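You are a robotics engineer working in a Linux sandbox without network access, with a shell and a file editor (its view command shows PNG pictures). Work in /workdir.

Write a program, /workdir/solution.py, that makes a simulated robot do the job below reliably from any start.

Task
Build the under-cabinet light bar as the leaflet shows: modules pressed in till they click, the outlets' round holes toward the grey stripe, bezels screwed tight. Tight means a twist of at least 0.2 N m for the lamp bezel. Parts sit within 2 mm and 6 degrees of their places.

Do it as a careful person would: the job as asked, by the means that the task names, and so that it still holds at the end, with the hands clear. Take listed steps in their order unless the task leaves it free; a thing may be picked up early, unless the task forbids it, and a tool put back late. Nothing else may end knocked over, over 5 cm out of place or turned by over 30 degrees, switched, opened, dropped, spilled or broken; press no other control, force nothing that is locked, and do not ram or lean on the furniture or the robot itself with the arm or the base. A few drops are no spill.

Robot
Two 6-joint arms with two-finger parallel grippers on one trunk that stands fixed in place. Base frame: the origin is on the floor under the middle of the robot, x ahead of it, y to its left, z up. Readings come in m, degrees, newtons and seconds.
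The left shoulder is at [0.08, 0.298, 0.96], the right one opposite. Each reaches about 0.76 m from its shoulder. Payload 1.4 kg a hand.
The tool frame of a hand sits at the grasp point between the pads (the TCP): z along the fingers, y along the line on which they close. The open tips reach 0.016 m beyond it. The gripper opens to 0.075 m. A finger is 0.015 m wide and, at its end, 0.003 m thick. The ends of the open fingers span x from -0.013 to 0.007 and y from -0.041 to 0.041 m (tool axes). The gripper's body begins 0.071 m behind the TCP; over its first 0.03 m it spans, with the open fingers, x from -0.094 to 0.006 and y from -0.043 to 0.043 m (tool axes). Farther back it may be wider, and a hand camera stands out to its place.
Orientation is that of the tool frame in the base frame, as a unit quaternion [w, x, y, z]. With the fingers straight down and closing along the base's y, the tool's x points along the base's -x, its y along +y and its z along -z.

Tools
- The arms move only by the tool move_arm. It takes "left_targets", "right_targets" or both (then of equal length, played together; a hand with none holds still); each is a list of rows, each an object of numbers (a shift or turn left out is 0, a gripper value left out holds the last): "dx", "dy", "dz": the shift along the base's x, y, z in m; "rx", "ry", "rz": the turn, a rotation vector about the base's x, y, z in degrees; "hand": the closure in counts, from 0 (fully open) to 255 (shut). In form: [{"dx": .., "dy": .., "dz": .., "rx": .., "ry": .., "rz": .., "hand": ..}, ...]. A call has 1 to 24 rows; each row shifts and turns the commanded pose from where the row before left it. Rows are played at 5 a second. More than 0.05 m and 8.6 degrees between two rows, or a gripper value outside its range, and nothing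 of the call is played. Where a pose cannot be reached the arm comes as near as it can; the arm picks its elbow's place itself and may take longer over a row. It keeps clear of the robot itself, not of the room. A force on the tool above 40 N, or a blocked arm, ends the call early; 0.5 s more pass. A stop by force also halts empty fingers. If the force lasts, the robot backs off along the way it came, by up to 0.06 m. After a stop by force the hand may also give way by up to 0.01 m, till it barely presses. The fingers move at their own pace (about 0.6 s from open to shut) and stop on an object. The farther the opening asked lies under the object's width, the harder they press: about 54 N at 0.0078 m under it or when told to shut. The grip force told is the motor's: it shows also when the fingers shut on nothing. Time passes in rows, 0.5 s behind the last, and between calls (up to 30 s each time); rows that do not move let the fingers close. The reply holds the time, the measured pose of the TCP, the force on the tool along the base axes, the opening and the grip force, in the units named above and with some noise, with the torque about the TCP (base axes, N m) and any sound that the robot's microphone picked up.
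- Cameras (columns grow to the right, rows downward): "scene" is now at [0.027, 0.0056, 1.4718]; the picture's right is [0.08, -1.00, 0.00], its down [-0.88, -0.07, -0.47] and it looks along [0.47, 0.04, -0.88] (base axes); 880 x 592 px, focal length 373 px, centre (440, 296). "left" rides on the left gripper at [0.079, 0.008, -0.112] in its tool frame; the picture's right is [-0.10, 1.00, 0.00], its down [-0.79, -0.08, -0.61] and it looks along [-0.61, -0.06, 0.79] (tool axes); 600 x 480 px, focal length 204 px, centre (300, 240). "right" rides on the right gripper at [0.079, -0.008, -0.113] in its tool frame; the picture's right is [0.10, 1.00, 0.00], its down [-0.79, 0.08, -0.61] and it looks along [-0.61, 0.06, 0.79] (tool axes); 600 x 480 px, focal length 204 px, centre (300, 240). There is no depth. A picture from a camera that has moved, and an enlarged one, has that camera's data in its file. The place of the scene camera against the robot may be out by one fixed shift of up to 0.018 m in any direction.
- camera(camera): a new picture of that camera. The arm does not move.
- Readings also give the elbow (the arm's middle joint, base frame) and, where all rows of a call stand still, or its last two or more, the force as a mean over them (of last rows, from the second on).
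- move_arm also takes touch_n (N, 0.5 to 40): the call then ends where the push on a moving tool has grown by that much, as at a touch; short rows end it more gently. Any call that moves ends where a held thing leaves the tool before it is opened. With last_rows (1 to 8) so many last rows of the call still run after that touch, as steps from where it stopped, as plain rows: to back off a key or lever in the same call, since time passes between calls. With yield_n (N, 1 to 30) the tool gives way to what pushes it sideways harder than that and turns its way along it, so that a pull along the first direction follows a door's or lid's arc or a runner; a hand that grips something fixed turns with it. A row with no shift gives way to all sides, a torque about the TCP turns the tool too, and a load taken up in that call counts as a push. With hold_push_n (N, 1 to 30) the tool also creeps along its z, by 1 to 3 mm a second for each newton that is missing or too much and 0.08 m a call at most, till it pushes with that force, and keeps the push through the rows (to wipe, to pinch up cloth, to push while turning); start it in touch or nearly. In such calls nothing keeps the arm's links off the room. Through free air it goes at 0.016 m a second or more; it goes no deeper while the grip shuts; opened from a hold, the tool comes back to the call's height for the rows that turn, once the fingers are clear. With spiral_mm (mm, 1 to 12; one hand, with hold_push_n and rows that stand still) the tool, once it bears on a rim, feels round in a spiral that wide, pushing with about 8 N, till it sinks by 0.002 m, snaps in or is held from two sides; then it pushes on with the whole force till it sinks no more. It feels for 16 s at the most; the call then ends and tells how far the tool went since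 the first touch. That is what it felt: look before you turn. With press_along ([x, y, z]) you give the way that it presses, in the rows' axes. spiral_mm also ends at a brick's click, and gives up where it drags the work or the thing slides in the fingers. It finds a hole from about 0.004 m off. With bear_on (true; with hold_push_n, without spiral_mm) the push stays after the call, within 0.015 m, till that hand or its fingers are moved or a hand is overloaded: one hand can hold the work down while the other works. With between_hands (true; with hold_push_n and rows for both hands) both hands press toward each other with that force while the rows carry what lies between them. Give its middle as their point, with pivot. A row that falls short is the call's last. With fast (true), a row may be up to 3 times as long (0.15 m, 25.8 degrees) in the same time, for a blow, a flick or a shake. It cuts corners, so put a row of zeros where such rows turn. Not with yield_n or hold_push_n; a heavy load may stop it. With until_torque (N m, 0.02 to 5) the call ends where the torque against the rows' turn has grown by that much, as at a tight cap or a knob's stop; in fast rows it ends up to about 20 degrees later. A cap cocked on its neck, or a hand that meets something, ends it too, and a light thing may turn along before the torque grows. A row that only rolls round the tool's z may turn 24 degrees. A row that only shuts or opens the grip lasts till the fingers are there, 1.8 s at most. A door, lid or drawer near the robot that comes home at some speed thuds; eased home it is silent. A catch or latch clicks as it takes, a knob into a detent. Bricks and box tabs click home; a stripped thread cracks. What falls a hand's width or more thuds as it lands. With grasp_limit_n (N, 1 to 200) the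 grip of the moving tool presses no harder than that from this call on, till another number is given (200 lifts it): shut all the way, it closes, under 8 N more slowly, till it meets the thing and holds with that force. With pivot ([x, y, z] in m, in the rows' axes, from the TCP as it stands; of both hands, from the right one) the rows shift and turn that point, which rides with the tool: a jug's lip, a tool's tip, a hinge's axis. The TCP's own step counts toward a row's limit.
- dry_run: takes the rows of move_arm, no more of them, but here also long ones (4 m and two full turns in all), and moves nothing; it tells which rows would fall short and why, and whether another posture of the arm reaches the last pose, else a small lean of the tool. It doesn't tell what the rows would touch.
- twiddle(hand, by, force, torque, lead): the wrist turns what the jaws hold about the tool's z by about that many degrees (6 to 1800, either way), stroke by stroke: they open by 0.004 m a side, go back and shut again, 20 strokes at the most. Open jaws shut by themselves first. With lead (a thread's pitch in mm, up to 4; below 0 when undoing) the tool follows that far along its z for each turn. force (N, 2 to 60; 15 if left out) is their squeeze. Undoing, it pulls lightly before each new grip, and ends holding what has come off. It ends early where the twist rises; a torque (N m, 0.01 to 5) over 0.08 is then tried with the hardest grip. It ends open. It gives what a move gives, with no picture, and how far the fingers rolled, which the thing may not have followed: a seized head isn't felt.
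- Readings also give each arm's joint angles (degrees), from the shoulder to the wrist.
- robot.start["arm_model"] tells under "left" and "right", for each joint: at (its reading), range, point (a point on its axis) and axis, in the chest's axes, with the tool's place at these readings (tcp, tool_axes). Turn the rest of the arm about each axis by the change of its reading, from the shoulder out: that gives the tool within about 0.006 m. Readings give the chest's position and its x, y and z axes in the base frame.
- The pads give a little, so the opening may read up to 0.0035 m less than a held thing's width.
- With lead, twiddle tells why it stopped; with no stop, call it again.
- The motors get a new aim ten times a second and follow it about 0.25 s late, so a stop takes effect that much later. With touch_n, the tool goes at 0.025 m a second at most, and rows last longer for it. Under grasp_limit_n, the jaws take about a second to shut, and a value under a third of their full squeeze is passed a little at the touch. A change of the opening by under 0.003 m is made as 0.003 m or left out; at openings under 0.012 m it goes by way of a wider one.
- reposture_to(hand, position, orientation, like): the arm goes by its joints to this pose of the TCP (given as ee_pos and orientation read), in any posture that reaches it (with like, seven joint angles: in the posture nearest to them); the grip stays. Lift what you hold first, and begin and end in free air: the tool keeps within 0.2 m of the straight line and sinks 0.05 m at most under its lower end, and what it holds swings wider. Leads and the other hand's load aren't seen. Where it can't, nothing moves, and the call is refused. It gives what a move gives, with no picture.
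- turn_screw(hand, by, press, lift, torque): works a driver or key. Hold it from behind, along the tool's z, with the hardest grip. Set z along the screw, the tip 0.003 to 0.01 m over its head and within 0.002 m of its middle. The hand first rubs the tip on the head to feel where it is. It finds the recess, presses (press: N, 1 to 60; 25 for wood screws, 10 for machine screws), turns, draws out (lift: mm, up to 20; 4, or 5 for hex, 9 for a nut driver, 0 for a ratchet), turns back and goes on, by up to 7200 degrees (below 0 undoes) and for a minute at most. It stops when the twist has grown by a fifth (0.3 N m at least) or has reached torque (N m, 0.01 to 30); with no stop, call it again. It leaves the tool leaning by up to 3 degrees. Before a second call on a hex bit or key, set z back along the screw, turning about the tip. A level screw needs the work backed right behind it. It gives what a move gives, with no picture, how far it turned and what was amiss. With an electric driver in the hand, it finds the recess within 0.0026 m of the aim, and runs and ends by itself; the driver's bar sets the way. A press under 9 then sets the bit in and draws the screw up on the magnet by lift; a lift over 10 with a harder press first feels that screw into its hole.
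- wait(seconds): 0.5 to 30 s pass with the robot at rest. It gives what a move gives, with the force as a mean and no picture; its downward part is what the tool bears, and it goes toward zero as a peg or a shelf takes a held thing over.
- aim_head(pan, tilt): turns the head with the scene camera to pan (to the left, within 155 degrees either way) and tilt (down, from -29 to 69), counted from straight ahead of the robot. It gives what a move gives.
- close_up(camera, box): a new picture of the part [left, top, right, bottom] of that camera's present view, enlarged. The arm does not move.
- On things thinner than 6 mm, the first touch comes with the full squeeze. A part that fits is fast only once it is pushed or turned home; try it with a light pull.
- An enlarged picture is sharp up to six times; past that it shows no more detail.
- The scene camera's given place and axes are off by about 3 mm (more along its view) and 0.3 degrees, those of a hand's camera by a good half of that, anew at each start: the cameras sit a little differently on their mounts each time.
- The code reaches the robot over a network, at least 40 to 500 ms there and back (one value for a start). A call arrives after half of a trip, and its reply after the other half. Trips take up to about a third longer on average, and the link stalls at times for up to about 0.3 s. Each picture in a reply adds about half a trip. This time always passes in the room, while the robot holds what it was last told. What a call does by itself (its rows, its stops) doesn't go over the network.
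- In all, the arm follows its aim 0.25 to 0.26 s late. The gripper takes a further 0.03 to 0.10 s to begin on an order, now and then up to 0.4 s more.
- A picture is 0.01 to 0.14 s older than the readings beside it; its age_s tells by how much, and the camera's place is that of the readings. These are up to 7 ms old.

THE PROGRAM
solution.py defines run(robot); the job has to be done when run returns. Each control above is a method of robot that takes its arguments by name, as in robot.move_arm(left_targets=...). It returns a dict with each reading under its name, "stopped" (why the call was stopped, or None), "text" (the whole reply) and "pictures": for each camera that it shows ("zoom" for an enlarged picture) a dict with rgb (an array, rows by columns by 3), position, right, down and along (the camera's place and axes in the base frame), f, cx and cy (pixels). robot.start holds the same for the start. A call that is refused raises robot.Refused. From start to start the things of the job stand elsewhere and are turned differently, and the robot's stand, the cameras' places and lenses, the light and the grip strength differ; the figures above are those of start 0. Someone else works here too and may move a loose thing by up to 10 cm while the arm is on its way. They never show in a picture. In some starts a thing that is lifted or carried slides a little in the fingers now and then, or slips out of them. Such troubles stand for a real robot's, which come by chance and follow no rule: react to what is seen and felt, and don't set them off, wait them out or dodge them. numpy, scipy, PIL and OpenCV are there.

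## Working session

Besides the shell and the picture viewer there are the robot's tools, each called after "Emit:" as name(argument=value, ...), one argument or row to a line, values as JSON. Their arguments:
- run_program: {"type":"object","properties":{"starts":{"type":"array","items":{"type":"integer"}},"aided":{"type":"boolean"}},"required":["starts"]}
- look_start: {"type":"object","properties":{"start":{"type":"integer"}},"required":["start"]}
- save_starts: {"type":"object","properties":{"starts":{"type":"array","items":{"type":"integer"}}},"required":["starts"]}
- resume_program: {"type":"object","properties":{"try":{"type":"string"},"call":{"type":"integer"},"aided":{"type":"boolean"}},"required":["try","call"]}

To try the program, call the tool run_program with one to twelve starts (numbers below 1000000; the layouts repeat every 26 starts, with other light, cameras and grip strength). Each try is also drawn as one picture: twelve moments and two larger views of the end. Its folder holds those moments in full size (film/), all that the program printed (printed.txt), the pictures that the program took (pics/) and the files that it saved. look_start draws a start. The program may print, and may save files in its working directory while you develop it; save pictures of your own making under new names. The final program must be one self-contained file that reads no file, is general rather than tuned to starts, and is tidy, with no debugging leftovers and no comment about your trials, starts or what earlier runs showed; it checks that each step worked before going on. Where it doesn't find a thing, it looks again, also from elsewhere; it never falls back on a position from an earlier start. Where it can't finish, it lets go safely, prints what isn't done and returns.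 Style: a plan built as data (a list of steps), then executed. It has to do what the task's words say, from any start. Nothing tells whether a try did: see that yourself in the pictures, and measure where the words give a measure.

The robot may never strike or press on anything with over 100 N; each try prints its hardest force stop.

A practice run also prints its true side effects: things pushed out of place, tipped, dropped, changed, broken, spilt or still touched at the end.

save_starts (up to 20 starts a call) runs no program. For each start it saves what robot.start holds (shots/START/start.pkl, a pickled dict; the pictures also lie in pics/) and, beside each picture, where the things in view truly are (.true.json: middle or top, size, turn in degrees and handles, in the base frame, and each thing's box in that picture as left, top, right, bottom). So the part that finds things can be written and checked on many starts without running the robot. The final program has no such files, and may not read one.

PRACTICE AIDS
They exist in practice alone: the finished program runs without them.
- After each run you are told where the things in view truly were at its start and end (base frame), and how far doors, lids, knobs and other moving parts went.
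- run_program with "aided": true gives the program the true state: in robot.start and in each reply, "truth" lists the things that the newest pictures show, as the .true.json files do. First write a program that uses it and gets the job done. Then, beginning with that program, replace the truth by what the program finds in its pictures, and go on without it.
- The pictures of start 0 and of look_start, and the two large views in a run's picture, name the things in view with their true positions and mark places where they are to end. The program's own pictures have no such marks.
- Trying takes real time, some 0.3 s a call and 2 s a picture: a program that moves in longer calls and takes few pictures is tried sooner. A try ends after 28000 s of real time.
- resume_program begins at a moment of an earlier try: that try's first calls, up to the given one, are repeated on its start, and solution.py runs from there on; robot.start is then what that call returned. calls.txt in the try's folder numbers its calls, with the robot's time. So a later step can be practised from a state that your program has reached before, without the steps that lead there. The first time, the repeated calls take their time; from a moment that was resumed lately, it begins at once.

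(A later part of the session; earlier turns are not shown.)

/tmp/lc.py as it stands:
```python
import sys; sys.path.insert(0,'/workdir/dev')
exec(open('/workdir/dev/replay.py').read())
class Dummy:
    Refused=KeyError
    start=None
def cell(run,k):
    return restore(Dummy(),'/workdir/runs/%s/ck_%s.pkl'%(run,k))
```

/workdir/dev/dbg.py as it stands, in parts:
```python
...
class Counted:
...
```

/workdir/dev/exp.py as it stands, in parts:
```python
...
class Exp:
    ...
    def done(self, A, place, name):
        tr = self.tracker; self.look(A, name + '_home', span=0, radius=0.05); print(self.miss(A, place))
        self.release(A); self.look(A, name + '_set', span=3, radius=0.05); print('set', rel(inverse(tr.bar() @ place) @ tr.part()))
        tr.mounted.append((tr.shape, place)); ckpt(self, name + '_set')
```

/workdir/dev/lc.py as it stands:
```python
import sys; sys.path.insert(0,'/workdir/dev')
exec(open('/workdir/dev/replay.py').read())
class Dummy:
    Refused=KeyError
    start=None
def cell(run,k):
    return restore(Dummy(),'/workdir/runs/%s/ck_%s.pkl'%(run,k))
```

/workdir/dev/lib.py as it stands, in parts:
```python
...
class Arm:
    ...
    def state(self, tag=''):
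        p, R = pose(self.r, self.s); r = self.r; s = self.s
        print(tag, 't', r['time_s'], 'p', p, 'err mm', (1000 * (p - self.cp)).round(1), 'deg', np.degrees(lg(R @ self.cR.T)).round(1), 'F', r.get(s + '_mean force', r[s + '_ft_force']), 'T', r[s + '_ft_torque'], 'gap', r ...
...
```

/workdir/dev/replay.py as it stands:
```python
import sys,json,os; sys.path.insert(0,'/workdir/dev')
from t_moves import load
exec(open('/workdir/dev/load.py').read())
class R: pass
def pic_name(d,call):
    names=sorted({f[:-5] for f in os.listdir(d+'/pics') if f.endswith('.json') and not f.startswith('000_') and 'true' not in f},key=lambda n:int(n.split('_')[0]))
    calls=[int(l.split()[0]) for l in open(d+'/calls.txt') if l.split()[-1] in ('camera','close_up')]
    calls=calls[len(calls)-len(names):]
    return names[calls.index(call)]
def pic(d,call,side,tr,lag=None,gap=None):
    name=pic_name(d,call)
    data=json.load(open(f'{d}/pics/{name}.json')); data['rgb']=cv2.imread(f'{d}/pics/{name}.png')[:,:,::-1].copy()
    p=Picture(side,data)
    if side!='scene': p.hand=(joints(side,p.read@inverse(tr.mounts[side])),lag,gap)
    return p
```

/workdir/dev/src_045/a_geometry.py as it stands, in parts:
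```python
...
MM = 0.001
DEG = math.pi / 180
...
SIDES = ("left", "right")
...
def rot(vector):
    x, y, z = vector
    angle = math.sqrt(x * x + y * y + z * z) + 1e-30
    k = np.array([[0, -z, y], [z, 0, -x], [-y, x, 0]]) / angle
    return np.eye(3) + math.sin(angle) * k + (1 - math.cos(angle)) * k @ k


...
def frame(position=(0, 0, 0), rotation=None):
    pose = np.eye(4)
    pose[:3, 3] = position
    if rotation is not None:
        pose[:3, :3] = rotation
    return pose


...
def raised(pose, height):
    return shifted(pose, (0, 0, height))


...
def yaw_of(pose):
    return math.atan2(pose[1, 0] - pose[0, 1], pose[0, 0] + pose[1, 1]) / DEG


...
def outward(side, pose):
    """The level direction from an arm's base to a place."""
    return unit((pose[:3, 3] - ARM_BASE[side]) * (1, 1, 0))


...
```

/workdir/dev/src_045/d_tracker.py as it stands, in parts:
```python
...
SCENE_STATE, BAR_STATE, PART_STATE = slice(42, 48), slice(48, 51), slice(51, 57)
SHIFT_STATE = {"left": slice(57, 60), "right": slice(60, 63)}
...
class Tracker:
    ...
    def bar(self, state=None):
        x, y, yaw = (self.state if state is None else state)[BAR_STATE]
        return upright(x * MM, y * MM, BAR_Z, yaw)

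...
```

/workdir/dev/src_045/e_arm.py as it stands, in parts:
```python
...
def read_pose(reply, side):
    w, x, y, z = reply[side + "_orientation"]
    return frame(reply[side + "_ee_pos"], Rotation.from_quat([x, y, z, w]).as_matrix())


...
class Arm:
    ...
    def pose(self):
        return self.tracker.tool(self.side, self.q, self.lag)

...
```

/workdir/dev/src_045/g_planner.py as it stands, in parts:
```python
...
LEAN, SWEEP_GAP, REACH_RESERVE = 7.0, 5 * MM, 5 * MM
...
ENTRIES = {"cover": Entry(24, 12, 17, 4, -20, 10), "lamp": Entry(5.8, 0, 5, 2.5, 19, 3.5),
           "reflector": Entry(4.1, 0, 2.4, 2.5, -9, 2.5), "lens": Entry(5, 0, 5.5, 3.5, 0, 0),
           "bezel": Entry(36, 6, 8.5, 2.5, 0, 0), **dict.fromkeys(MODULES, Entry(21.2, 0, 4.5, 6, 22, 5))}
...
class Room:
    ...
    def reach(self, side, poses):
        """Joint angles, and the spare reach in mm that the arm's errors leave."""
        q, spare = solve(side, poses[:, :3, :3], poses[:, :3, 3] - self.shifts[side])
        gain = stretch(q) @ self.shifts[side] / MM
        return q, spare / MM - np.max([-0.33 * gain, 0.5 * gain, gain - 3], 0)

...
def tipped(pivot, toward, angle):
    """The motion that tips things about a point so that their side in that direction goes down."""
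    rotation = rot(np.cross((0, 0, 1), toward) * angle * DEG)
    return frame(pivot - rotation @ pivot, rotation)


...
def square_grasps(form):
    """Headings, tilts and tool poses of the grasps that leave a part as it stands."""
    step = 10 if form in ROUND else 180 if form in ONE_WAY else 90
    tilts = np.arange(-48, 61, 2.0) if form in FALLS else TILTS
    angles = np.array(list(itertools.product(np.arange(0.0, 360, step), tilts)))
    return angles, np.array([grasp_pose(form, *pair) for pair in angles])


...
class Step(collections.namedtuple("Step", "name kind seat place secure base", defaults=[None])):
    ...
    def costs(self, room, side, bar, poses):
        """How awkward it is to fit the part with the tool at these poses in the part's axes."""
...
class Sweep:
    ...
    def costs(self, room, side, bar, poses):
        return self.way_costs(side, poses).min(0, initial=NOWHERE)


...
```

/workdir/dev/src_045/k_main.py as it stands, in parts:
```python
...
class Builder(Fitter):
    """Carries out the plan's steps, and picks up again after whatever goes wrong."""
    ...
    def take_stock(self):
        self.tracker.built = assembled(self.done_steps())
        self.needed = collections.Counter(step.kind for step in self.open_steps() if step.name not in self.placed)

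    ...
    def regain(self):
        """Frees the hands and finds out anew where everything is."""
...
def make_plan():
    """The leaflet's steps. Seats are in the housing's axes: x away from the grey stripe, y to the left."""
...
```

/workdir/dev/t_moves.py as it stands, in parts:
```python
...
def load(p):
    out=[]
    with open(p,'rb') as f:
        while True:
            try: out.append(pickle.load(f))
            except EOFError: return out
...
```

```bash
cd /workdir && cat src/d_tracker.py; cat > /tmp/bars.py <<'E'
exec(open('/workdir/dev/lc.py').read())
import glob
for f in sorted(glob.glob('/workdir/runs/04[0-4]_start*/ck_0.pkl'))+sorted(glob.glob('/workdir/runs/03[0-9]_start*/ck_0.pkl')):
    run=f.split('/')[3]
    try:
        c=cell(run,0)
    except Exception as e:
        print(run,'err',e); continue
    tr=c.tracker
    print(run,int(run.split('start')[1])%26,np.round(tr.bar()[:2,3],3),round(yaw_of(tr.bar()),1),[np.round(tr.state[SHIFT_STATE[s]],1) for s in SIDES])
E
python /tmp/bars.py
```

```text
# ---------------------------------------------------------------- where things truly are

ARM_STATE = {"left": 0, "right": 21}
SCENE_STATE, BAR_STATE, PART_STATE = slice(42, 48), slice(48, 51), slice(51, 57)
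SHIFT_STATE = {"left": slice(57, 60), "right": slice(60, 63)}
BACKLASH, LEAST_BEND = 0.13, 15.0
JOINT_SCATTER = 0.17
TRUEST_AT = {"left": (0.47, 0.28, 0.845), "right": (0.47, -0.28, 0.845)}
REACHES = ((2, 1.2, 0.7, 0.5), (6, 4, 3, 2, 1.2, 0.7, 0.5))


def twist(values):
    return frame(values[:3] * MM, rot(values[3:] * DEG))


def fading(side):
    return slice(ARM_STATE[side] + 15, ARM_STATE[side] + 21)


class Tracker:
    """A Kalman filter over the arms' errors, the cameras' mounts, the bar and one part (mm, degrees).

    Each arm has six joint offsets, three sags, six mount errors, six offsets that fade as it moves,
    and a shift that about undoes the offsets in the middle of its working space.
    """

    def __init__(self):
        self.mounts = {}
        self.shape, self.holder, self.nominal = None, None, np.eye(4)
        self.built = BAR
        self.reset()

    def reset(self):
        arm_mean = np.r_[np.zeros(6), 0.4, 0.15, 2.0, np.zeros(12)]
        arm_spread = np.r_[[1.0] * 3, [2.3] * 3, 0.4, 0.4, 1.5, [1.8] * 3, [0.17] * 3, [JOINT_SCATTER] * 6]
        self.state = np.r_[arm_mean, arm_mean, np.zeros(15), 0, 0, 1, 0, 0, 1]
        root = np.diag(np.r_[arm_spread, arm_spread, [10] * 3, [0.3] * 3, 30, 30, 5, np.zeros(6), [2] * 6])
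        for side, first in ARM_STATE.items():
            slopes = jacobian(side, joints(side, frame(TRUEST_AT[side], attitude(0, 0))), (0, 0, 0))[:3]
            root[SHIFT_STATE[side]] -= slopes * DEG / MM @ root[first:first + 6]
        self.cov = root @ root.T

    def offsets(self, side, q, lag, state=None):
        own = (self.state if state is None else state)[ARM_STATE[side]:]
        a, b, c = np.sin(np.cumsum(q[1:4]) * DEG)
        wrist = 0.12 * c
        elbow = wrist + 0.48 * b
        sag = np.r_[0, own[6:9] * (elbow + 0.77 * a, elbow, wrist), 0, 0]
        return own[:6] + sag + own[15:21] - BACKLASH * lag

    def shift(self, side, true, state=None):
        """How far the tool lies from where its true joint angles put it; near full stretch it falls short."""
        shift, along = (self.state if state is None else state)[SHIFT_STATE[side]] * MM, stretch(true)
        gain = shift @ along
        return shift - along * max(0.9 * gain, -0.6 * gain) * math.exp(-(true[2] / 22) ** 2)

    def tool(self, side, q, lag, state=None):
        true = q + self.offsets(side, q, lag, state)
        return shifted(forward(side, true), self.shift(side, true, state))

    def readings(self, side, pose, lag):
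        """The joint readings at which the tool truly has this pose."""
        true = np.full(6, 90.0)
        for _ in range(6):
            true = joints(side, shifted(pose, -self.shift(side, true)), LEAST_BEND)
        return true - self.offsets(side, true, lag)

    def camera(self, picture, state=None):
        state = self.state if state is None else state
        if picture.hand is None:
            return picture.read @ twist(state[SCENE_STATE])
        side, (q, lag, _) = picture.camera, picture.hand
        return self.tool(side, q, lag, state) @ self.mount(side, state)

    def mount(self, side, state):
        return self.mounts[side] @ twist(state[ARM_STATE[side] + 9:ARM_STATE[side] + 15])

    def bar(self, state=None):
        x, y, yaw = (self.state if state is None else state)[BAR_STATE]
        return upright(x * MM, y * MM, BAR_Z, yaw)

    def part(self, state=None):
        """The followed part's pose: in the frame of the hand or the bar that holds it, else in the base frame."""
        return self.nominal @ twist((self.state if state is None else state)[PART_STATE])

    def follow(self, shape, pose, spread, holder=None):
        self.shape, self.holder, self.nominal = shape, holder, pose
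        self.state[PART_STATE] = 0
        self.cov[PART_STATE], self.cov[:, PART_STATE] = 0, 0
        self.loosen(PART_STATE, spread)

    def twin(self):
        other = copy.copy(self)
        other.state, other.cov = self.state.copy(), self.cov.copy()
        return other

    def place_bar(self, pose, spread):
        self.state[BAR_STATE] = *pose[:2, 3] / MM, yaw_of(pose)
        self.cov[BAR_STATE], self.cov[:, BAR_STATE] = 0, 0
        self.loosen(BAR_STATE, spread)

    def forget(self):
        self.follow(None, np.eye(4), np.zeros(6))

    def loosen(self, where, spread):
        self.cov[where, where] += np.diag(np.array(spread, float) ** 2)

    def arm_moved(self, side, travel):
        keep = np.ones(len(self.state))
        where = fading(side)
        keep[where] = np.exp(-(travel + min(3, 10 * travel.max())) / 20)
        self.state *= keep
        self.cov *= np.outer(keep, keep)
        self.loosen(where, JOINT_SCATTER * np.sqrt(1 - keep[where] ** 2))

    def seen(self, picture, what, state=None):
        """Pose of the bar, the part or the hand in the camera's axes."""
        state = self.state if state is None else state
        if what == "hand":
            return inverse(self.mount(picture.camera, state))
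        if what == "part" and self.holder in SIDES:
            return inverse(self.mount(self.holder, state)) @ self.part(state)
        pose = inverse(self.camera(picture, state))
        if what == "bar" or self.holder == "bar":
            pose = pose @ self.bar(state)
        return pose if what == "bar" else pose @ self.part(state)

    def _slopes(self, picture, what):
        """How the pose in the camera's axes twists with each entry of the state."""
        back = inverse(self.seen(picture, what))
        slopes = np.zeros((6, len(self.state)))
        start = ARM_STATE.get(picture.camera)
        own = np.r_[SCENE_STATE] if start is None else np.r_[start:start + 21, SHIFT_STATE[picture.camera]]
        for k in np.r_[own, BAR_STATE, PART_STATE]:
            state = self.state.copy()
            state[k] += 0.01
            change = self.seen(picture, what, state) @ back
            slopes[:, k] = np.r_[change[:3, 3], rotvec(change[:3, :3])] / 0.01
        return slopes

    def edges(self, picture, what):
        bar, blockers = self.seen(picture, "bar"), []
        if picture.hand is not None:
            blockers.append((hand_shape(picture.hand[2]), self.seen(picture, "hand"), 1.2 * MM))
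        if what == "part":
            blockers.append((self.built, bar, -0.5 * MM))
            return visible_edges(picture, self.shape, self.seen(picture, "part"), blockers)
        if self.shape is not None and self.holder in (None, "bar", picture.camera):
            blockers.append((self.shape, self.seen(picture, "part"), 1.5 * MM))
        return visible_edges(picture, self.built, bar, blockers)

    def _guesses(self, picture, what, span, rolls, count):
        """States for the best of a grid of shifts across the view, and of rolls about it."""
        edges = self.edges(picture, what)
        if len(edges) < 12:
            return []
        ray = unit(np.median(edges[:, :3], axis=0))
        middle = ray * np.median(np.linalg.norm(edges[:, :3], axis=1))
        a = unit(np.cross(ray, (0, 1, 0)))
        b = np.cross(ray, a)
        steps = np.linspace(-span, span, 2 * min(25, int(span * picture.f / middle[2] / 1.5) + 1) + 1)
        shifts = (steps[:, None, None] * a + steps[:, None] * b).reshape(-1, 3)
        scores = []
        for roll in rolls:
            rolled, spin = edges.copy(), rot(ray * roll * DEG)
            rolled[:, :3], rolled[:, 3:6] = edges[:, :3] @ spin.T, edges[:, 3:6] @ spin.T
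            scores.append(shift_scores(picture, rolled, shifts).reshape(len(steps), -1))
        rows = [np.r_[a, np.cross(middle, a)], np.r_[b, np.cross(middle, b)], np.r_[0, 0, 0, ray]]
        used = 3 if len(rolls) > 1 else 2
        slopes = np.array(rows[:used]) @ self._slopes(picture, what)
        noise = np.diag(np.array([0.1 * MM, 0.1 * MM, 0.5 * DEG])[:used] ** 2)
        gain = self.cov @ slopes.T @ np.linalg.inv(slopes @ self.cov @ slopes.T + noise)
        return [self.state + gain @ np.array([steps[i], steps[j], rolls[k] * DEG])[:used]
                for k, i, j in peaks(np.array(scores), count)]

    def _measure(self, picture, what, reach, slopes):
        edges = self.edges(picture, what)
        if len(edges) < 12:
            return None
        points = edges[:, :3]
        normals = picture.normals(points, edges[:, 3:6])
        scale = picture.f / points[:, 2]
        reach = max(1.2, reach * MM * float(np.median(scale)))
        offset, strength, glare = picture.trace(points, normals, edges[:, 6], reach)
        push = np.c_[normals, -(normals * points[:, :2]).sum(1) / points[:, 2]] * scale[:, None]
        noise = np.hypot(0.3 + 0.1 * glare, 0.1 * MM * scale)
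        weight = edges[:, 7] * (1 - 0.6 * glare * (strength < 0.35))
        return (np.c_[push, np.cross(points, push)] @ slopes, offset, strength, weight, noise, reach)

    def _refine(self, pictures, what, start, reaches):
        """Draws the state onto the pictures' edges. Returns the covariance and the share of edges found."""
        slopes, identity = None, np.eye(len(start))
        for reach in reaches:
            if slopes is None or reach > 1.5:
                slopes = [self._slopes(picture, what) for picture in pictures]
            found = [self._measure(picture, what, reach, slope) for picture, slope in zip(pictures, slopes)]
            found = [measured for measured in found if measured]
            step = np.zeros(len(start))
            for _ in range(4):
                normal, pull = 0 * identity, 0 * step
                for rows, offset, strength, weight, noise, pixels in found:
                    miss = (offset - rows @ step) / np.maximum(1.5 * noise, 0.4 * pixels)
                    weights = weight * strength ** 2 / (1 + miss ** 2) ** 2 / noise ** 2 / (1 + weight.sum() / 60)
                    normal += rows.T @ (rows * weights[:, None])
                    pull += rows.T @ (weights * offset)
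                cov = np.linalg.solve(identity + self.cov @ normal, self.cov)
                step = start - self.state + cov @ (pull - normal @ (start - self.state))
            self.state = self.state + step
        hits = sum(weight @ ((abs(offset - rows @ step) < 2.2 * noise) & (strength > 0.35))
                   for rows, offset, strength, weight, noise, _ in found)
        return (cov + cov.T) / 2, hits / (8 + sum(measured[3].sum() for measured in found))

    def _best_fit(self, pictures, what, span, rolls, enough):
        start = self.state
        guesses = self._guesses(pictures[0], what, span * MM, rolls, 3) if span else []
        best = (0.0, start, self.cov)
        order = REACHES[::-1] if what == "bar" and len(rolls) > 1 else REACHES
        for reaches, guess in itertools.product(order, guesses[:1] + [start] + guesses[1:]):
            if best[0] > enough + 0.1 * (reaches is order[0]):
                break
            self.state = guess
            cov, share = self._refine(pictures, what, start, reaches)
            if share > best[0]:
                best = (share, self.state, cov)
        return best

    def fit(self, pictures, what, span=0, rolls=(0,), least=0.5, enough=0.65):
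        """Fits the bar or the part, first sought up to span (mm) from where it is expected.

        Returns the share of its edges that were found. Under the least share nothing is changed;
        with enough, other guesses aren't tried.
        """
        share, state, cov = self.twin()._best_fit(pictures, what, span, rolls, enough)
        if 0 < share < least and pictures[0].hand is not None:
            looser = self.twin()
            looser.loosen(fading(pictures[0].camera), [2 * JOINT_SCATTER] * 6)
            share, state, cov = looser._best_fit(pictures, what, span, rolls, enough)
        if share >= least:
            self.state, self.cov = state, cov
        return share
040_start0 0 [0.5 0.1] -0.0 [array([-3.6, -3.3, -1.1]), array([ 3.1,  4.7, -3. ])]
040_start10 10 [ 0.6 -0. ] -0.2 [array([-22.8,  -0.7,  -1.8]), array([-4.3,  2.1, -0.3])]
040_start12 12 [0.6 0.1] -0.1 [array([11.5, -3. ,  0.9]), array([17.5,  1.1, -1.7])]
040_start5 5 [ 0.5 -0.1] 0.0 [array([ 4.4, -7.4, -4.6]), array([ 4.7,  1.6, -3.5])]
041_start10 10 [ 0.6 -0. ] -0.3 [array([-24.1,  -0.1,  10.7]), array([-3.4,  2.2, -0.3])]
041_start12 12 [0.6 0.1] -0.1 [array([11.1, -3.6,  1.1]), array([17.8,  1.4, -2.1])]
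041_start5 5 [ 0.5 -0.1] 0.0 [array([ 2.9, -4.7, -5.6]), array([ 2.9,  1.3, -0.6])]
041_start7 7 [ 0.6 -0. ] 0.1 [array([-6.8,  0.3, -7.2]), array([-14.9,  -2.1,   1.4])]
042_start62 10 [ 0.6 -0. ] -0.1 [array([-26.5,  -0.8,  -2.1]), array([-4.5,  2.2, -0.8])]
042_start63 11 [ 0.5 -0. ] -0.1 [array([-1.5, -3. , -2.3]), array([-2.8,  2.8,  1.6])]
042_start83 5 [ 0.5 -0.1] -0.1 [array([ 2.8, -3.5, -5. ]), array([ 1.9,  1.5, -1.4])]
042_start90 12 [0.6 0.1] 0.0 [array([12.2, -5.5,  1.9]), array([18.6,  2.1, -2.5])]
043_start13 13 [0.6 0.1] -0.0 [array([ 9.3, -2.8, -1.6]), array([-7.6,  2.4,  2.6])]
043_start14 14 [ 0.5 -0.1] 0.1 [array([ 6.2, -1.6, -5.9]), array([ 6.1,  1.9, -4.6])]
043_start15 15 [0.5 0. ] 0.0 [array([-15.4,  -1.9,   0.8]), array([-16.3,   1.2,  -1. ])]
043_start16 16 [0.5 0.1] -0.0 [array([-13.4,   2.3,   2.3]), array([-1.7,  3.5, -0. ])]
044_start17 17 [ 0.6 -0. ] -0.1 [array([-12.9,   1.6,  -2. ]), array([-5.7, -0.2, -2.5])]
044_start18 18 [ 0.5 -0. ] -0.0 [array([11.8, -3.5,  3.8]), array([ 6.4, -0.1, -0.2])]
044_start19 19 [0.5 0.1] -0.1 [array([ 3.7,  0.1, -0.9]), array([-9.2,  1.9, -1.9])]
044_start39 13 [0.6 0.1] -0.1 [array([ 8. , -1.4, -3.1]), array([-8.4,  5.3, -1.3])]
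030_start0 0 [0.5 0.1] -0.2 [array([0., 0., 0.]), array([0., 0., 0.])]
030_start2 2 [0.5 0. ] -0.5 [array([0., 0., 0.]), array([0., 0., 0.])]
030_start3 3 [0.5 0.1] -0.4 [array([0., 0., 0.]), array([0., 0., 0.])]
030_start7 7 [ 0.6 -0. ] 0.6 [array([0., 0., 0.]), array([0., 0., 0.])]
032_start1 1 [0.5 0.1] 1.1 [array([0., 0., 0.]), array([0., 0., 0.])]
032_start4 4 [ 0.5 -0. ] -0.6 [array([0., 0., 0.]), array([0., 0., 0.])]
032_start5 5 [ 0.5 -0.1] 0.0 [array([0., 0., 0.]), array([0., 0., 0.])]
032_start9 9 [0.6 0.1] 1.1 [array([0., 0., 0.]), array([0., 0., 0.])]
034_start10 10 [ 0.6 -0. ] -1.1 [array([0., 0., 0.]), array([0., 0., 0.])]
034_start11 11 [ 0.5 -0. ] -0.0 [array([0., 0., 0.]), array([0., 0., 0.])]
034_start6 6 [0.5 0.1] 0.4 [array([0., 0., 0.]), array([0., 0., 0.])]
034_start8 8 [0.6 0. ] 0.8 [array([0., 0., 0.]), array([0., 0., 0.])]
035_start26 0 [0.5 0.1] -0.2 [array([0., 0., 0.]), array([0., 0., 0.])]
035_start28 2 [0.5 0. ] -0.7 [array([0., 0., 0.]), array([0., 0., 0.])]
035_start29 3 [0.5 0.1] -0.6 [array([0., 0., 0.]), array([0., 0., 0.])]
035_start33 7 [ 0.6 -0. ] 0.5 [array([0., 0., 0.]), array([0., 0., 0.])]
036_start36 10 [ 0.6 -0. ] -1.1 [array([0., 0., 0.]), array([0., 0., 0.])]
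036_start37 11 [ 0.5 -0. ] 0.1 [array([0., 0., 0.]), array([0., 0., 0.])]
036_start38 12 [0.6 0.1] -0.2 [array([0., 0., 0.]), array([0., 0., 0.])]
036_start52 0 [0.5 0.1] -0.3 [array([0., 0., 0.]), array([0., 0., 0.])]
037_start26 0 [0.5 0.1] -0.2 [array([0., 0., 0.]), array([0., 0., 0.])]
037_start28 2 [0.5 0. ] -0.5 [array([0., 0., 0.]), array([0., 0., 0.])]
037_start29 3 [0.5 0.1] -0.5 [array([0., 0., 0.]), array([0., 0., 0.])]
037_start33 7 [ 0.6 -0. ] 0.5 [array([0., 0., 0.]), array([0., 0., 0.])]
038_start59 7 [ 0.6 -0. ] 0.6 [array([0., 0., 0.]), array([0., 0., 0.])]
038_start62 10 [ 0.6 -0. ] -1.1 [array([0., 0., 0.]), array([0., 0., 0.])]
038_start63 11 [ 0.5 -0. ] -0.1 [array([0., 0., 0.]), array([0., 0., 0.])]
038_start64 12 [0.6 0.1] -0.2 [array([0., 0., 0.]), array([0., 0., 0.])]
```

```bash
cd /workdir && ls runs/045_start21/pics | head -40; cat dev/t_refit.py | head -40; cat dev/mk_cells.py; cat dev/load.py; sed -n 1,80p dev/dbg.py
```

```text
000_left.json
000_left.png
000_right.json
000_right.png
000_scene.json
000_scene.png
005_scene.json
005_scene.png
008_left.json
008_left.png
009_right.json
009_right.png
011_left.json
011_left.png
012_right.json
012_right.png
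015_left.json
015_left.png
016_right.json
016_right.png
019_left.json
019_left.png
020_right.json
020_right.png
022_left.json
022_left.png
023_right.json
023_right.png
026_left.json
026_left.png
027_right.json
027_right.png
029_scene.json
029_scene.png
030_zoom.json
030_zoom.png
031_zoom.json
031_zoom.png
032_zoom.json
032_zoom.png
import sys,json; sys.path.insert(0,'dev')
from t_moves import load
exec(open('/workdir/dev/load.py').read())
class R:
    def __init__(s): pass
def pic(d,name,side,tr,lag,gap):
    data=json.load(open(f'{d}/pics/{name}.json')); data['rgb']=cv2.imread(f'{d}/pics/{name}.png')[:,:,::-1].copy()
    p=Picture(side,data); p.hand=(joints(side,p.read@inverse(tr.mounts[side])),lag,gap); return p
d='runs/028_start1'
c=restore(R(),d+'/ck_0.pkl',Fitter); tr=c.tracker
m=[r for r in load(d+'/moves.pkl') if r[0]<=32][-1]
tr.arm_moved('left',m[5]-c.arms['left'].q)
P=[pic(d,n,'left',tr,m[7],0.036) for n in ('041_left','042_zoom')]
part=c.parts[0]; c.watch(part)
print(tr.fit(P,'bar',8,least=.6))
s0,c0=tr.state.copy(),tr.cov.copy()
for g in tr._guesses(P[1],'part',14*MM,(-6,0,6),5):
    for reaches in [(6,4,3,2,1.2,.7,.5),(2,1.2,.7,.5),(3,2,2,1.2,1.2,.7,.5)]:
        tr.state=g; cov,sh=tr._refine(P[1:],'part',s0,reaches); print(g[PART_STATE],reaches[0],'%.2f'%sh,tr.state[PART_STATE],(tr.state-s0)[15:21]*10)
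tr.state=s0
for z in (0.1,1,2):
    tr.state,tr.cov=s0.copy(),c0.copy(); tr.loosen(PART_STATE,(0,0,z,z/2,z/2,0))
    print(z,tr.fit(P[1:],'part',14,(-6,0,6),least=0.1),tr.state[PART_STATE])
    cv2.imwrite('/tmp/o%s.png'%z,overlay(tr,P[1],['part']))
exec(open('/tmp/cal.py').read())
out={}
for name in G:
    if name[:3] in ('030','035'): continue
    c,ps=cal_pics(name); old=c.tracker.bar(); tr=Tracker(); replay(c,ps,tr)
    out[int(name[9:])%26]=(name,tr.state,tr.cov,tr.bar()@inverse(old))
pickle.dump(out,open('/workdir/dev/cells.pkl','wb'))
import glob as _g
for _f in sorted(_g.glob('/workdir/src/[a-z]_*.py')) + ['/workdir/dev/dbg.py']:
    exec(compile(open(_f).read(), _f, 'exec'))
"""development helpers, exec'd after the sources"""
import pickle, os, time, glob, sys, traceback
np.set_printoptions(suppress=True, linewidth=250, precision=1)
_dev = {'n': 0, 'robot': None}
def log(*a): print('%4d' % (_dev['robot'].n if _dev['robot'] else 0), *a)
def overlay(tr, picture, whats, up=1.5):
    im = cv2.resize(picture.rgb[:, :, ::-1], None, fx=up, fy=up, interpolation=cv2.INTER_CUBIC)
    for what in whats:
        e = tr.edges(picture, what)
        for u, v in picture.project(e[:, :3]) * up - 0.5:
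            cv2.circle(im, (int(u * 16), int(v * 16)), 14, (255, 0, 255) if what == 'part' else (0, 160, 0), -1, cv2.LINE_AA, 4)
    return im
def _name(tag):
    os.makedirs('fits', exist_ok=True); return 'fits/%04d_%s.jpg' % (_dev['robot'].n, tag)
def keep(rgb, tag): cv2.imwrite(_name(tag), rgb[:, :, ::-1], [1, 85])
def shown(tr, pictures, share, housing, wide):
    cv2.imwrite(_name('look'), np.hstack([overlay(tr, p, ['bar', 'part'] if wide else ['part'], 720 / p.size[1]) for p in pictures]), [1, 85])
    log('  look %.2f' % share, tr.state[PART_STATE], *(['bar %.2f' % housing, tr.state[BAR_STATE]] if wide else []))
def rel(T):
    return np.r_[T[:3, 3] * 1000, rotvec(T[:3, :3]) / DEG].round(1)
class Counted:
    def __init__(self, robot, n=0): self.__dict__.update(robot=robot, n=n, time=0); _dev['robot'] = self
    def __getattr__(self, k):
        v = getattr(self.robot, k)
        if not callable(v) or k == 'Refused': return v
        def call(**a):
            self.__dict__['n'] += 1
            r = v(**a); self.__dict__['time'] = r.get('time_s', self.time)
            for l in r['text'].split('\n'):
                if k == 'move_arm' and not l.startswith(('left_', 'right_', 'left joints', 'right joints', 'chest', 'head', 'time_s', 'truth', 'stops so far')): log('  **', l[:260])
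            return r
        return call
def ckpt(cell, name):
    r = cell.robot
    for a in cell.arms.values(): a.reply = {k: v for k, v in a.reply.items() if k != 'pictures'}
    state = dict(n=r.n, start=r.start, tracker=dict(cell.tracker.__dict__), arms={s: {k: v for k, v in a.__dict__.items() if k not in ('robot', 'tracker')} for s, a in cell.arms.items()},
                 cell={k: v for k, v in cell.__dict__.items() if k not in ('robot', 'tracker', 'arms', 'arm', 'plan', 'step')}, side=cell.arm.side, step=cell.step.name)
    class P(pickle.Pickler):
        def persistent_id(self, o):
            if isinstance(o, Shape):
                for k, s in SHAPES.items():
                    if s is o: return ('shape', k)
            if type(o).__name__ in ('Part', 'Shape', 'Picture'): return ('obj', type(o).__name__, id(o), {k: None if k == '_field' else v for k, v in o.__dict__.items()})
    with open('ck_%s.pkl' % name, 'wb') as f: P(f).dump(state)
    log('CKPT', name, 't=%.0f' % r.time)
    if name == _dev.get('last'): raise SystemExit
def restore(robot, path, Cell=None):
    memo = {}
    class U(pickle.Unpickler):
        def persistent_load(self, p):
            if p[0] == 'shape': return SHAPES[p[1]]
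            if p[2] not in memo: memo[p[2]] = object.__new__(globals()[p[1]]); memo[p[2]].__dict__.update(p[3])
            return memo[p[2]]
    state = U(open(path, 'rb')).load()
    r = Counted(robot, state['n']); r.__dict__['start'] = state['start']
    cell = Builder(r, make_plan()); cell.__dict__.update(state['cell']); cell.tracker.__dict__.update(state['tracker'])
    for s, a in cell.arms.items(): a.__dict__.update(state['arms'][s])
    t = cell.tracker; k = len(Tracker().state) - len(t.state); t.state, t.cov = np.pad(t.state, (0, k)), np.pad(t.cov, (0, k))
    cell.arm = cell.arms[state.get('side', 'left')]
    if 'step' in state: cell.step = next(s for s in cell.plan if s.name == state['step'])
    else:
        k = 18 - sum(cell.needed.values()); cell.done = {s.name for s in cell.plan[:k]}; cell.informed = cell.calibrated = True; cell.take_stock()
    return cell
def truth(robot, *names, camera='scene'):
    for t in robot.camera(camera=camera).get('truth', []):
        if any(n in t['name'] for n in names): log('   T', t['name'], t['centre'], t['yaw'], t['tilt'], {k: v for k, v in t.items() if k not in ('name', 'centre', 'size', 'yaw', 'tilt', 'foot_top_z', 'box')})
def quiet():
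    """keeps the tool's reply short: the log goes to out.txt"""
    sys.stdout = open('out.txt', 'w', buffering=1)
def moves(arm, before, path, rest):
    with open('moves.pkl', 'ab') as f: pickle.dump((_dev['robot'].n, arm.side, before, np.array(path), rest, arm.q, arm.aim, arm.lag, arm.friction), f)
def full(robot, last=None, c=None):
    quiet(); _dev['last'] = last
    try:
        if c is None: c = Builder(Counted(robot), make_plan())
        c.build(); c.withdraw(); log('FINISHED' if not c.open_steps() else 'GAVE UP')
    except SystemExit: pass
    except BaseException:
        print(traceback.format_exc()); ckpt(c, 'end')
    return c
```

Emit:
save_starts(
  starts=[21,20,22,23],
)

```text
shots/21: start.pkl, pics/000_scene.true.json, pics/000_right.true.json, pics/000_left.true.json
shots/20: start.pkl, pics/000_scene.true.json, pics/000_right.true.json, pics/000_left.true.json
shots/22: start.pkl, pics/000_scene.true.json, pics/000_right.true.json, pics/000_left.true.json
shots/23: start.pkl, pics/000_scene.true.json, pics/000_right.true.json, pics/000_left.true.json
```

```bash
cd /workdir && cat > dev/rebuild.py <<'E'
"""rebuilds the state after the first survey from a final-build run's pictures"""
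exec(open('/workdir/dev/lc.py').read())
class Tape:
    Refused=KeyError
    def __init__(s,d,start):
        s.d,s.start=d,start
        s.names=sorted({f[:-5] for f in os.listdir(d+'/pics') if f.endswith('.json') and not f.startswith('000_')},key=lambda n:int(n.split('_')[0]))
        s.pose={k:read_pose(start,k) for k in SIDES}
    def _pic(s,key):
        n=s.names.pop(0); assert n.endswith(key),(n,key)
        data=json.load(open(f'{s.d}/pics/{n}.json')); data['rgb']=cv2.imread(f'{s.d}/pics/{n}.png')[:,:,::-1].copy()
        return {'pictures':{key:data},'text':''}
    def camera(s,camera): return s._pic(camera)
    def close_up(s,camera,box): return s._pic('zoom')
    def _reply(s):
        r={'text':'','stopped':None}
        for k,p in s.pose.items():
            x,y,z,w=Rotation.from_matrix(p[:3,:3]).as_quat(); r.update({k+'_ee_pos':p[:3,3],k+'_orientation':[w,x,y,z],k+'_finger_gap':0.075})
        return r
    def wait(s,**a): return s._reply()
    aim_head=wait
    def move_arm(s,**a):
        for k in SIDES:
            for row in a.get(k+'_targets',[]):
                p=s.pose[k]; g=lambda *n:np.array([row.get(x,0) for x in n],float)
                s.pose[k]=frame(p[:3,3]+g('dx','dy','dz'),rot(g('rx','ry','rz')*DEG)@p[:3,:3])
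        return s._reply()
def rebuild(run,start):
    d='/workdir/runs/'+run; os.chdir(d)
    c=Builder(Counted(Tape(d,pickle.load(open('/workdir/shots/%d/start.pkl'%start,'rb')))),make_plan())
    c.regain(); return c
if __name__=='__main__' and len(sys.argv)>2:
    c=rebuild(sys.argv[1],int(sys.argv[2])); tr=c.tracker
    print(tr.state[BAR_STATE],[tr.state[SHIFT_STATE[s]] for s in SIDES])
E
for s in 21 20 22 23; do python dev/rebuild.py 045_start$s $s 2>&1 | tail -8; done
```

```text
  17   ** 
  20   ** 
  23   ** 
  23 calibrated {'left': np.int64(6), 'right': np.int64(6)} [625.3  20.7   0.2] [-5.5 -5.8 -3.4  0.2 -0.1  0.3]
  30 head: bar 0.93 0.93 [624.5  20.7   0. ] [624.5  20.8   0.1]
  30 survey 19 cover(780,-270)? cover(372,64) outlet(360,-198) outlet(435,-42) usb(695,-279) switch(557,-254) lamp(774,265) lamp(542,293) lamp(505,217) reflector(464,-120) reflector(458,40) reflector(481,121) lens(480,-210) lens(481,-305) lens(728,102) bezel(742,-75) bezel(747,9) bezel(425,211)
  30 CKPT 0 t=0
[624.5  20.8   0.1] [array([11.5,  1.6, -7.2]), array([-22.4,   3.3,  -3.7])]
  17   ** 
  20   ** 
  23   ** 
  23 calibrated {'left': np.int64(6), 'right': np.int64(6)} [526.1  68.9  -0.1] [ 3.1 -3.6 -8.1  0.2  0.   0.1]
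  30 head: bar 0.94 0.94 [526.   68.8  -0.1] [526.   68.8  -0.1]
  30 survey 18 cover(395,351) cover(593,-222) outlet(759,-194) outlet(399,152) usb(507,-240) switch(346,-223) lamp(416,259) lamp(337,243) lamp(648,345) reflector(431,-68) reflector(422,10) reflector(573,378) lens(324,121) lens(336,41) lens(442,-183) bezel(644,-17) bezel(654,238) bezel(633,130)
  30 CKPT 0 t=0
[526.   68.8  -0.1] [array([ 3.5,  0.7, -3.2]), array([-12.4,   0.1,  -3.5])]
  30   stray? 460 -72 busy 0.121  0.13  on end 0.02  on its other end 0.02  on its back 0.20  on its face 0.23  upside down 0.13
  30   stray? 460 -144 busy 0.129  0.14  on end 0.03  on its other end 0.03  on its back 0.22  on its face 0.24  upside down 0.13
  30   stray? 460 -219 busy 0.118  0.15  on end 0.03  on its other end 0.03  on its back 0.23  on its face 0.26  upside down 0.14
  30   stray? 625 104 busy 0.154  0.38  on end 0.26  on its other end 0.23  on its back 0.21  on its face 0.26  upside down 0.23
  30   stray? 371 -187 busy 0.135  0.27  on end 0.35  on its other end 0.41  on its back 0.25  on its face 0.32  upside down 0.22
  30 survey 1 cover(608,-379) cover on its other end(367,-171)! outlet(684,-341) outlet(401,-184)? usb(624,-225) switch(498,-427) lamp(349,136) lamp(392,215) lamp(337,-112) reflector(354,25) reflector(429,7) reflector(557,200) lens(281,-236) lens(291,-320) lens(425,-329) bezel(622,-49) bezel(252,180) bezel(626,40)
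  30 CKPT 0 t=0
[524.9 -79.1   0.1] [array([-1.9, -3.5,  1.1]), array([-6. ,  0.8,  3.1])]
  17   ** 
  20   ** 
  23   ** 
  23 calibrated {'left': np.int64(6), 'right': np.int64(6)} [524.2  19.5   0. ] [ -2.1  -1.4 -14.4   0.2   0.    0.1]
  30 head: bar 0.90 0.90 [524.2  19.5   0. ] [524.2  19.5   0. ]
  30 survey 18 cover(466,324) cover(399,-189) outlet(618,210) outlet(447,-258) usb(726,-262) switch(317,-335) lamp(340,215) lamp(349,133) lamp(420,135) reflector(409,-38) reflector(265,256) reflector(267,-38) lens(335,3) lens(552,-353) lens(651,-189) bezel(259,-160) bezel(630,45) bezel(600,332)
  30 CKPT 0 t=0
[524.2  19.5   0. ] [array([-2.7, -3.4,  2.3]), array([-4.5, -0.9, -5. ])]
```

```bash
cd /workdir && cat > /tmp/c21.py <<'E'
exec(open('/workdir/dev/lc.py').read())
def log(*a): pass
c=cell('045_start21',0); tr=c.tracker; bar=tr.bar(); c.parts=[]
for step in c.plan:
    room=c.room(); angles,poses=square_grasps(step.kind)
    out=[]
    for side in SIDES:
        cost=step.costs(room,side,bar,poses); k=cost.argmin()
        entry=ENTRIES[step.kind]; seat=bar@step.seat
        rim,hover=(raised(seat,(entry.height+up)*MM) for up in (0,10))
        hover=tipped(hover[:3,3],outward(side,seat),LEAN*np.sign(entry.reach))@hover
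        ok=angles[:,1]<=45
        sp=np.min([room.reach(side,w@poses)[1] for w in (seat,rim,hover)],0); sp[~ok]=-999; j=sp.argmax()
        out.append('%s %.1f h%d t%d | best spare %.1f at h%d t%d (seat %.1f rim %.1f hover %.1f)'%(side[0],cost[k],*angles[k],sp[j],*angles[j],*[room.reach(side,w@poses[j:j+1])[1][0] for w in (seat,rim,hover)]))
    print('%-17s'%step.name,'   '.join(out))
    c.done.add(step.name); c.take_stock()
E
python /tmp/c21.py; python dev/t_plan.py 0 10 17 2>&1 | tail -3
```

```text
left end cover    l 0.9 h0 t27 | best spare 113.6 at h0 t45 (seat 115.5 rim 113.6 hover 142.2)   r 1017.0 h0 t21 | best spare -161.2 at h0 t45 (seat -159.5 rim -161.2 hover -131.6)
right end cover   l 1017.1 h180 t21 | best spare -110.9 at h180 t45 (seat -109.3 rim -110.9 hover -81.3)   r 2.0 h180 t36 | best spare 74.6 at h180 t45 (seat 76.7 rim 74.6 hover 103.3)
first outlet      l 3.0 h180 t42 | best spare 50.8 at h180 t45 (seat 87.0 rim 84.8 hover 50.8)   r 1017.6 h180 t21 | best spare -114.8 at h180 t45 (seat -79.1 rim -81.1 hover -114.8)
second outlet     l 4.4 h180 t45 | best spare 31.7 at h180 t45 (seat 67.8 rim 65.6 hover 31.7)   r 1017.5 h180 t24 | best spare -83.6 at h180 t45 (seat -47.8 rim -49.9 hover -83.6)
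USB module        l 1009.3 h180 t60 | best spare -34.1 at h180 t45 (seat 1.6 rim -0.4 hover -34.1)   r 1006.8 h180 t57 | best spare -15.0 at h180 t45 (seat 21.1 rim 18.9 hover -15.0)
switch            l 1017.6 h180 t21 | best spare -64.8 at h180 t45 (seat -29.2 rim -31.1 hover -64.8)   r 15.2 h180 t45 | best spare 5.8 at h180 t45 (seat 42.1 rim 39.8 hover 5.8)
left lamp         l 2.1 h350 t36 | best spare 75.2 at h350 t45 (seat 107.6 rim 107.0 hover 75.2)   r 1017.0 h40 t24 | best spare -121.2 at h40 t45 (seat -89.7 rim -90.1 hover -121.2)
middle lamp       l 5.3 h330 t45 | best spare 20.3 at h330 t45 (seat 52.3 rim 51.8 hover 20.3)   r 1007.5 h30 t60 | best spare -26.2 at h30 t45 (seat 5.8 rim 5.3 hover -26.2)
right lamp        l 1017.1 h320 t24 | best spare -71.6 at h320 t45 (seat -40.1 rim -40.5 hover -71.6)   r 3.8 h10 t45 | best spare 34.4 at h10 t45 (seat 66.8 rim 66.2 hover 34.4)
left reflector    l 1.1 h350 t30 | best spare 105.9 at h350 t45 (seat 106.5 rim 105.9 hover 132.7)   r 1016.4 h40 t24 | best spare -91.0 at h40 t45 (seat -90.6 rim -91.0 hover -64.4)
middle reflector  l 3.0 h330 t42 | best spare 50.8 at h330 t45 (seat 51.3 rim 50.8 hover 77.4)   r 1005.6 h30 t51 | best spare 4.3 at h30 t45 (seat 4.7 rim 4.3 hover 30.9)
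right reflector   l 1011.9 h320 t60 | best spare -41.3 at h320 t45 (seat -41.0 rim -41.3 hover -14.8)   r 2.4 h10 t39 | best spare 65.1 at h10 t45 (seat 65.6 rim 65.1 hover 91.8)
left lens         l 1.6 h350 t27 | best spare 103.2 at h350 t45 (seat 105.5 rim 104.8 hover 103.2)   r 1016.6 h40 t24 | best spare -93.0 at h40 t45 (seat -91.2 rim -91.8 hover -93.0)
middle lens       l 4.6 h330 t42 | best spare 48.4 at h330 t45 (seat 50.5 rim 49.8 hover 48.4)   r 1007.4 h40 t54 | best spare 1.9 at h30 t45 (seat 3.9 rim 3.3 hover 1.9)
right lens        l 1013.5 h320 t60 | best spare -43.3 at h320 t45 (seat -41.6 rim -42.2 hover -43.3)   r 4.2 h0 t39 | best spare 62.4 at h10 t45 (seat 64.7 rim 64.0 hover 62.4)
left bezel        l 1.4 h350 t33 | best spare 97.1 at h350 t45 (seat 105.8 rim 99.4 hover 97.1)   r 1016.7 h40 t24 | best spare -97.4 at h40 t45 (seat -91.1 rim -95.7 hover -97.4)
middle bezel      l 3.4 h330 t42 | best spare 43.0 at h330 t45 (seat 50.7 rim 45.1 hover 43.0)   r 1005.9 h30 t54 | best spare -3.3 at h30 t45 (seat 4.1 rim -1.4 hover -3.3)
right bezel       l 1014.1 h320 t60 | best spare -47.9 at h320 t45 (seat -41.5 rim -46.2 hover -47.9)   r 2.8 h10 t39 | best spare 56.5 at h10 t45 (seat 64.9 rim 58.7 hover 56.5)
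10 9s [-26.9  -4.2] covL-3> covL27 covR0> covR21 outL9> outL45 outR46[s22 b0 -0](18)>8 outL45m7 usbR45> usbR36 swiR33 g: bezR51> g: bezL51> g:bezel:FAIL lamL39 lamR42 lamR27 refL30 refR33 refR21 lenL27 lenR33 lenR36 bezL33 bezR36 bezR24
```

```bash
cd /workdir; cat > /tmp/bars.py <<'E'
exec(open('/workdir/dev/lc.py').read())
import glob
np.set_printoptions(precision=1)
cells=pickle.load(open('/workdir/dev/cells.pkl','rb')); L={}
for s,(name,st,cov,M) in cells.items(): L[s]=st
for f in sorted(glob.glob('/workdir/runs/04[0-5]_start*/ck_0.pkl')):
    run=f.split('/')[3]; L[int(run.split('start')[1])%26]=cell(run,0).tracker.state
for s in sorted(L): print(s,L[s][BAR_STATE],L[s][57:60],L[s][60:63])
pickle.dump(L,open('/workdir/dev/states.pkl','wb'))
E
python /tmp/bars.py
```

```text
0 [524.2 119.9  -0. ] [-3.6 -3.3 -1.1] [ 3.1  4.7 -3. ]
1 [524.8  69.8  -0. ] [12.  -2.7  0.8] [-9.9  0.1  1.2]
2 [524.7  20.8   0.1] [-10.   -1.    1.8] [4.  2.7 3. ]
3 [525.9 120.4   0. ] [-1.3 -1.   1.8] [9.6 1.3 1.9]
4 [524.7 -30.3   0.1] [-13.6  -4.2  -4.3] [ 0.8 -0.4  1.5]
5 [523.8 -79.8  -0.1] [ 2.8 -3.5 -5. ] [ 1.9  1.5 -1.4]
6 [525.6  70.4  -0. ] [16.1 -2.3 -1. ] [7.8 1.8 0.3]
7 [575.2 -30.    0.1] [-6.8  0.3 -7.2] [-14.9  -2.1   1.4]
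8 [574.9  20.3   0.2] [ 4.8 -3.1  1.7] [-8.4  0.6  0.6]
9 [575.2  70.9   0.2] [ 3.8 -1.4 -1.7] [-13.9  -9.3   4.3]
10 [575.7 -30.4  -0.1] [-26.5  -0.8  -2.1] [-4.5  2.2 -0.8]
11 [524.7 -30.7  -0.1] [-1.5 -3.  -2.3] [-2.8  2.8  1.6]
12 [575.1 119.9   0. ] [12.2 -5.5  1.9] [18.6  2.1 -2.5]
13 [575.6  70.4  -0.1] [ 8.  -1.4 -3.1] [-8.4  5.3 -1.3]
14 [525.3 -80.1   0.1] [ 6.2 -1.6 -5.9] [ 6.1  1.9 -4.6]
15 [524.3  20.5   0. ] [-15.4  -1.9   0.8] [-16.3   1.2  -1. ]
16 [525.2 120.5  -0. ] [-13.4   2.3   2.3] [-1.7  3.5 -0. ]
17 [575.2 -29.4  -0.1] [-12.9   1.6  -2. ] [-5.7 -0.2 -2.5]
18 [525. -30.  -0.] [11.8 -3.5  3.8] [ 6.4 -0.1 -0.2]
19 [525.1  69.9  -0.1] [ 3.7  0.1 -0.9] [-9.2  1.9 -1.9]
20 [526.   68.8  -0.1] [ 3.5  0.7 -3.2] [-12.4   0.1  -3.5]
21 [624.5  20.8   0.1] [11.5  1.6 -7.2] [-22.4   3.3  -3.7]
22 [524.9 -79.1   0.1] [-1.9 -3.5  1.1] [-6.   0.8  3.1]
23 [524.2  19.5   0. ] [-2.7 -3.4  2.3] [-4.5 -0.9 -5. ]
```

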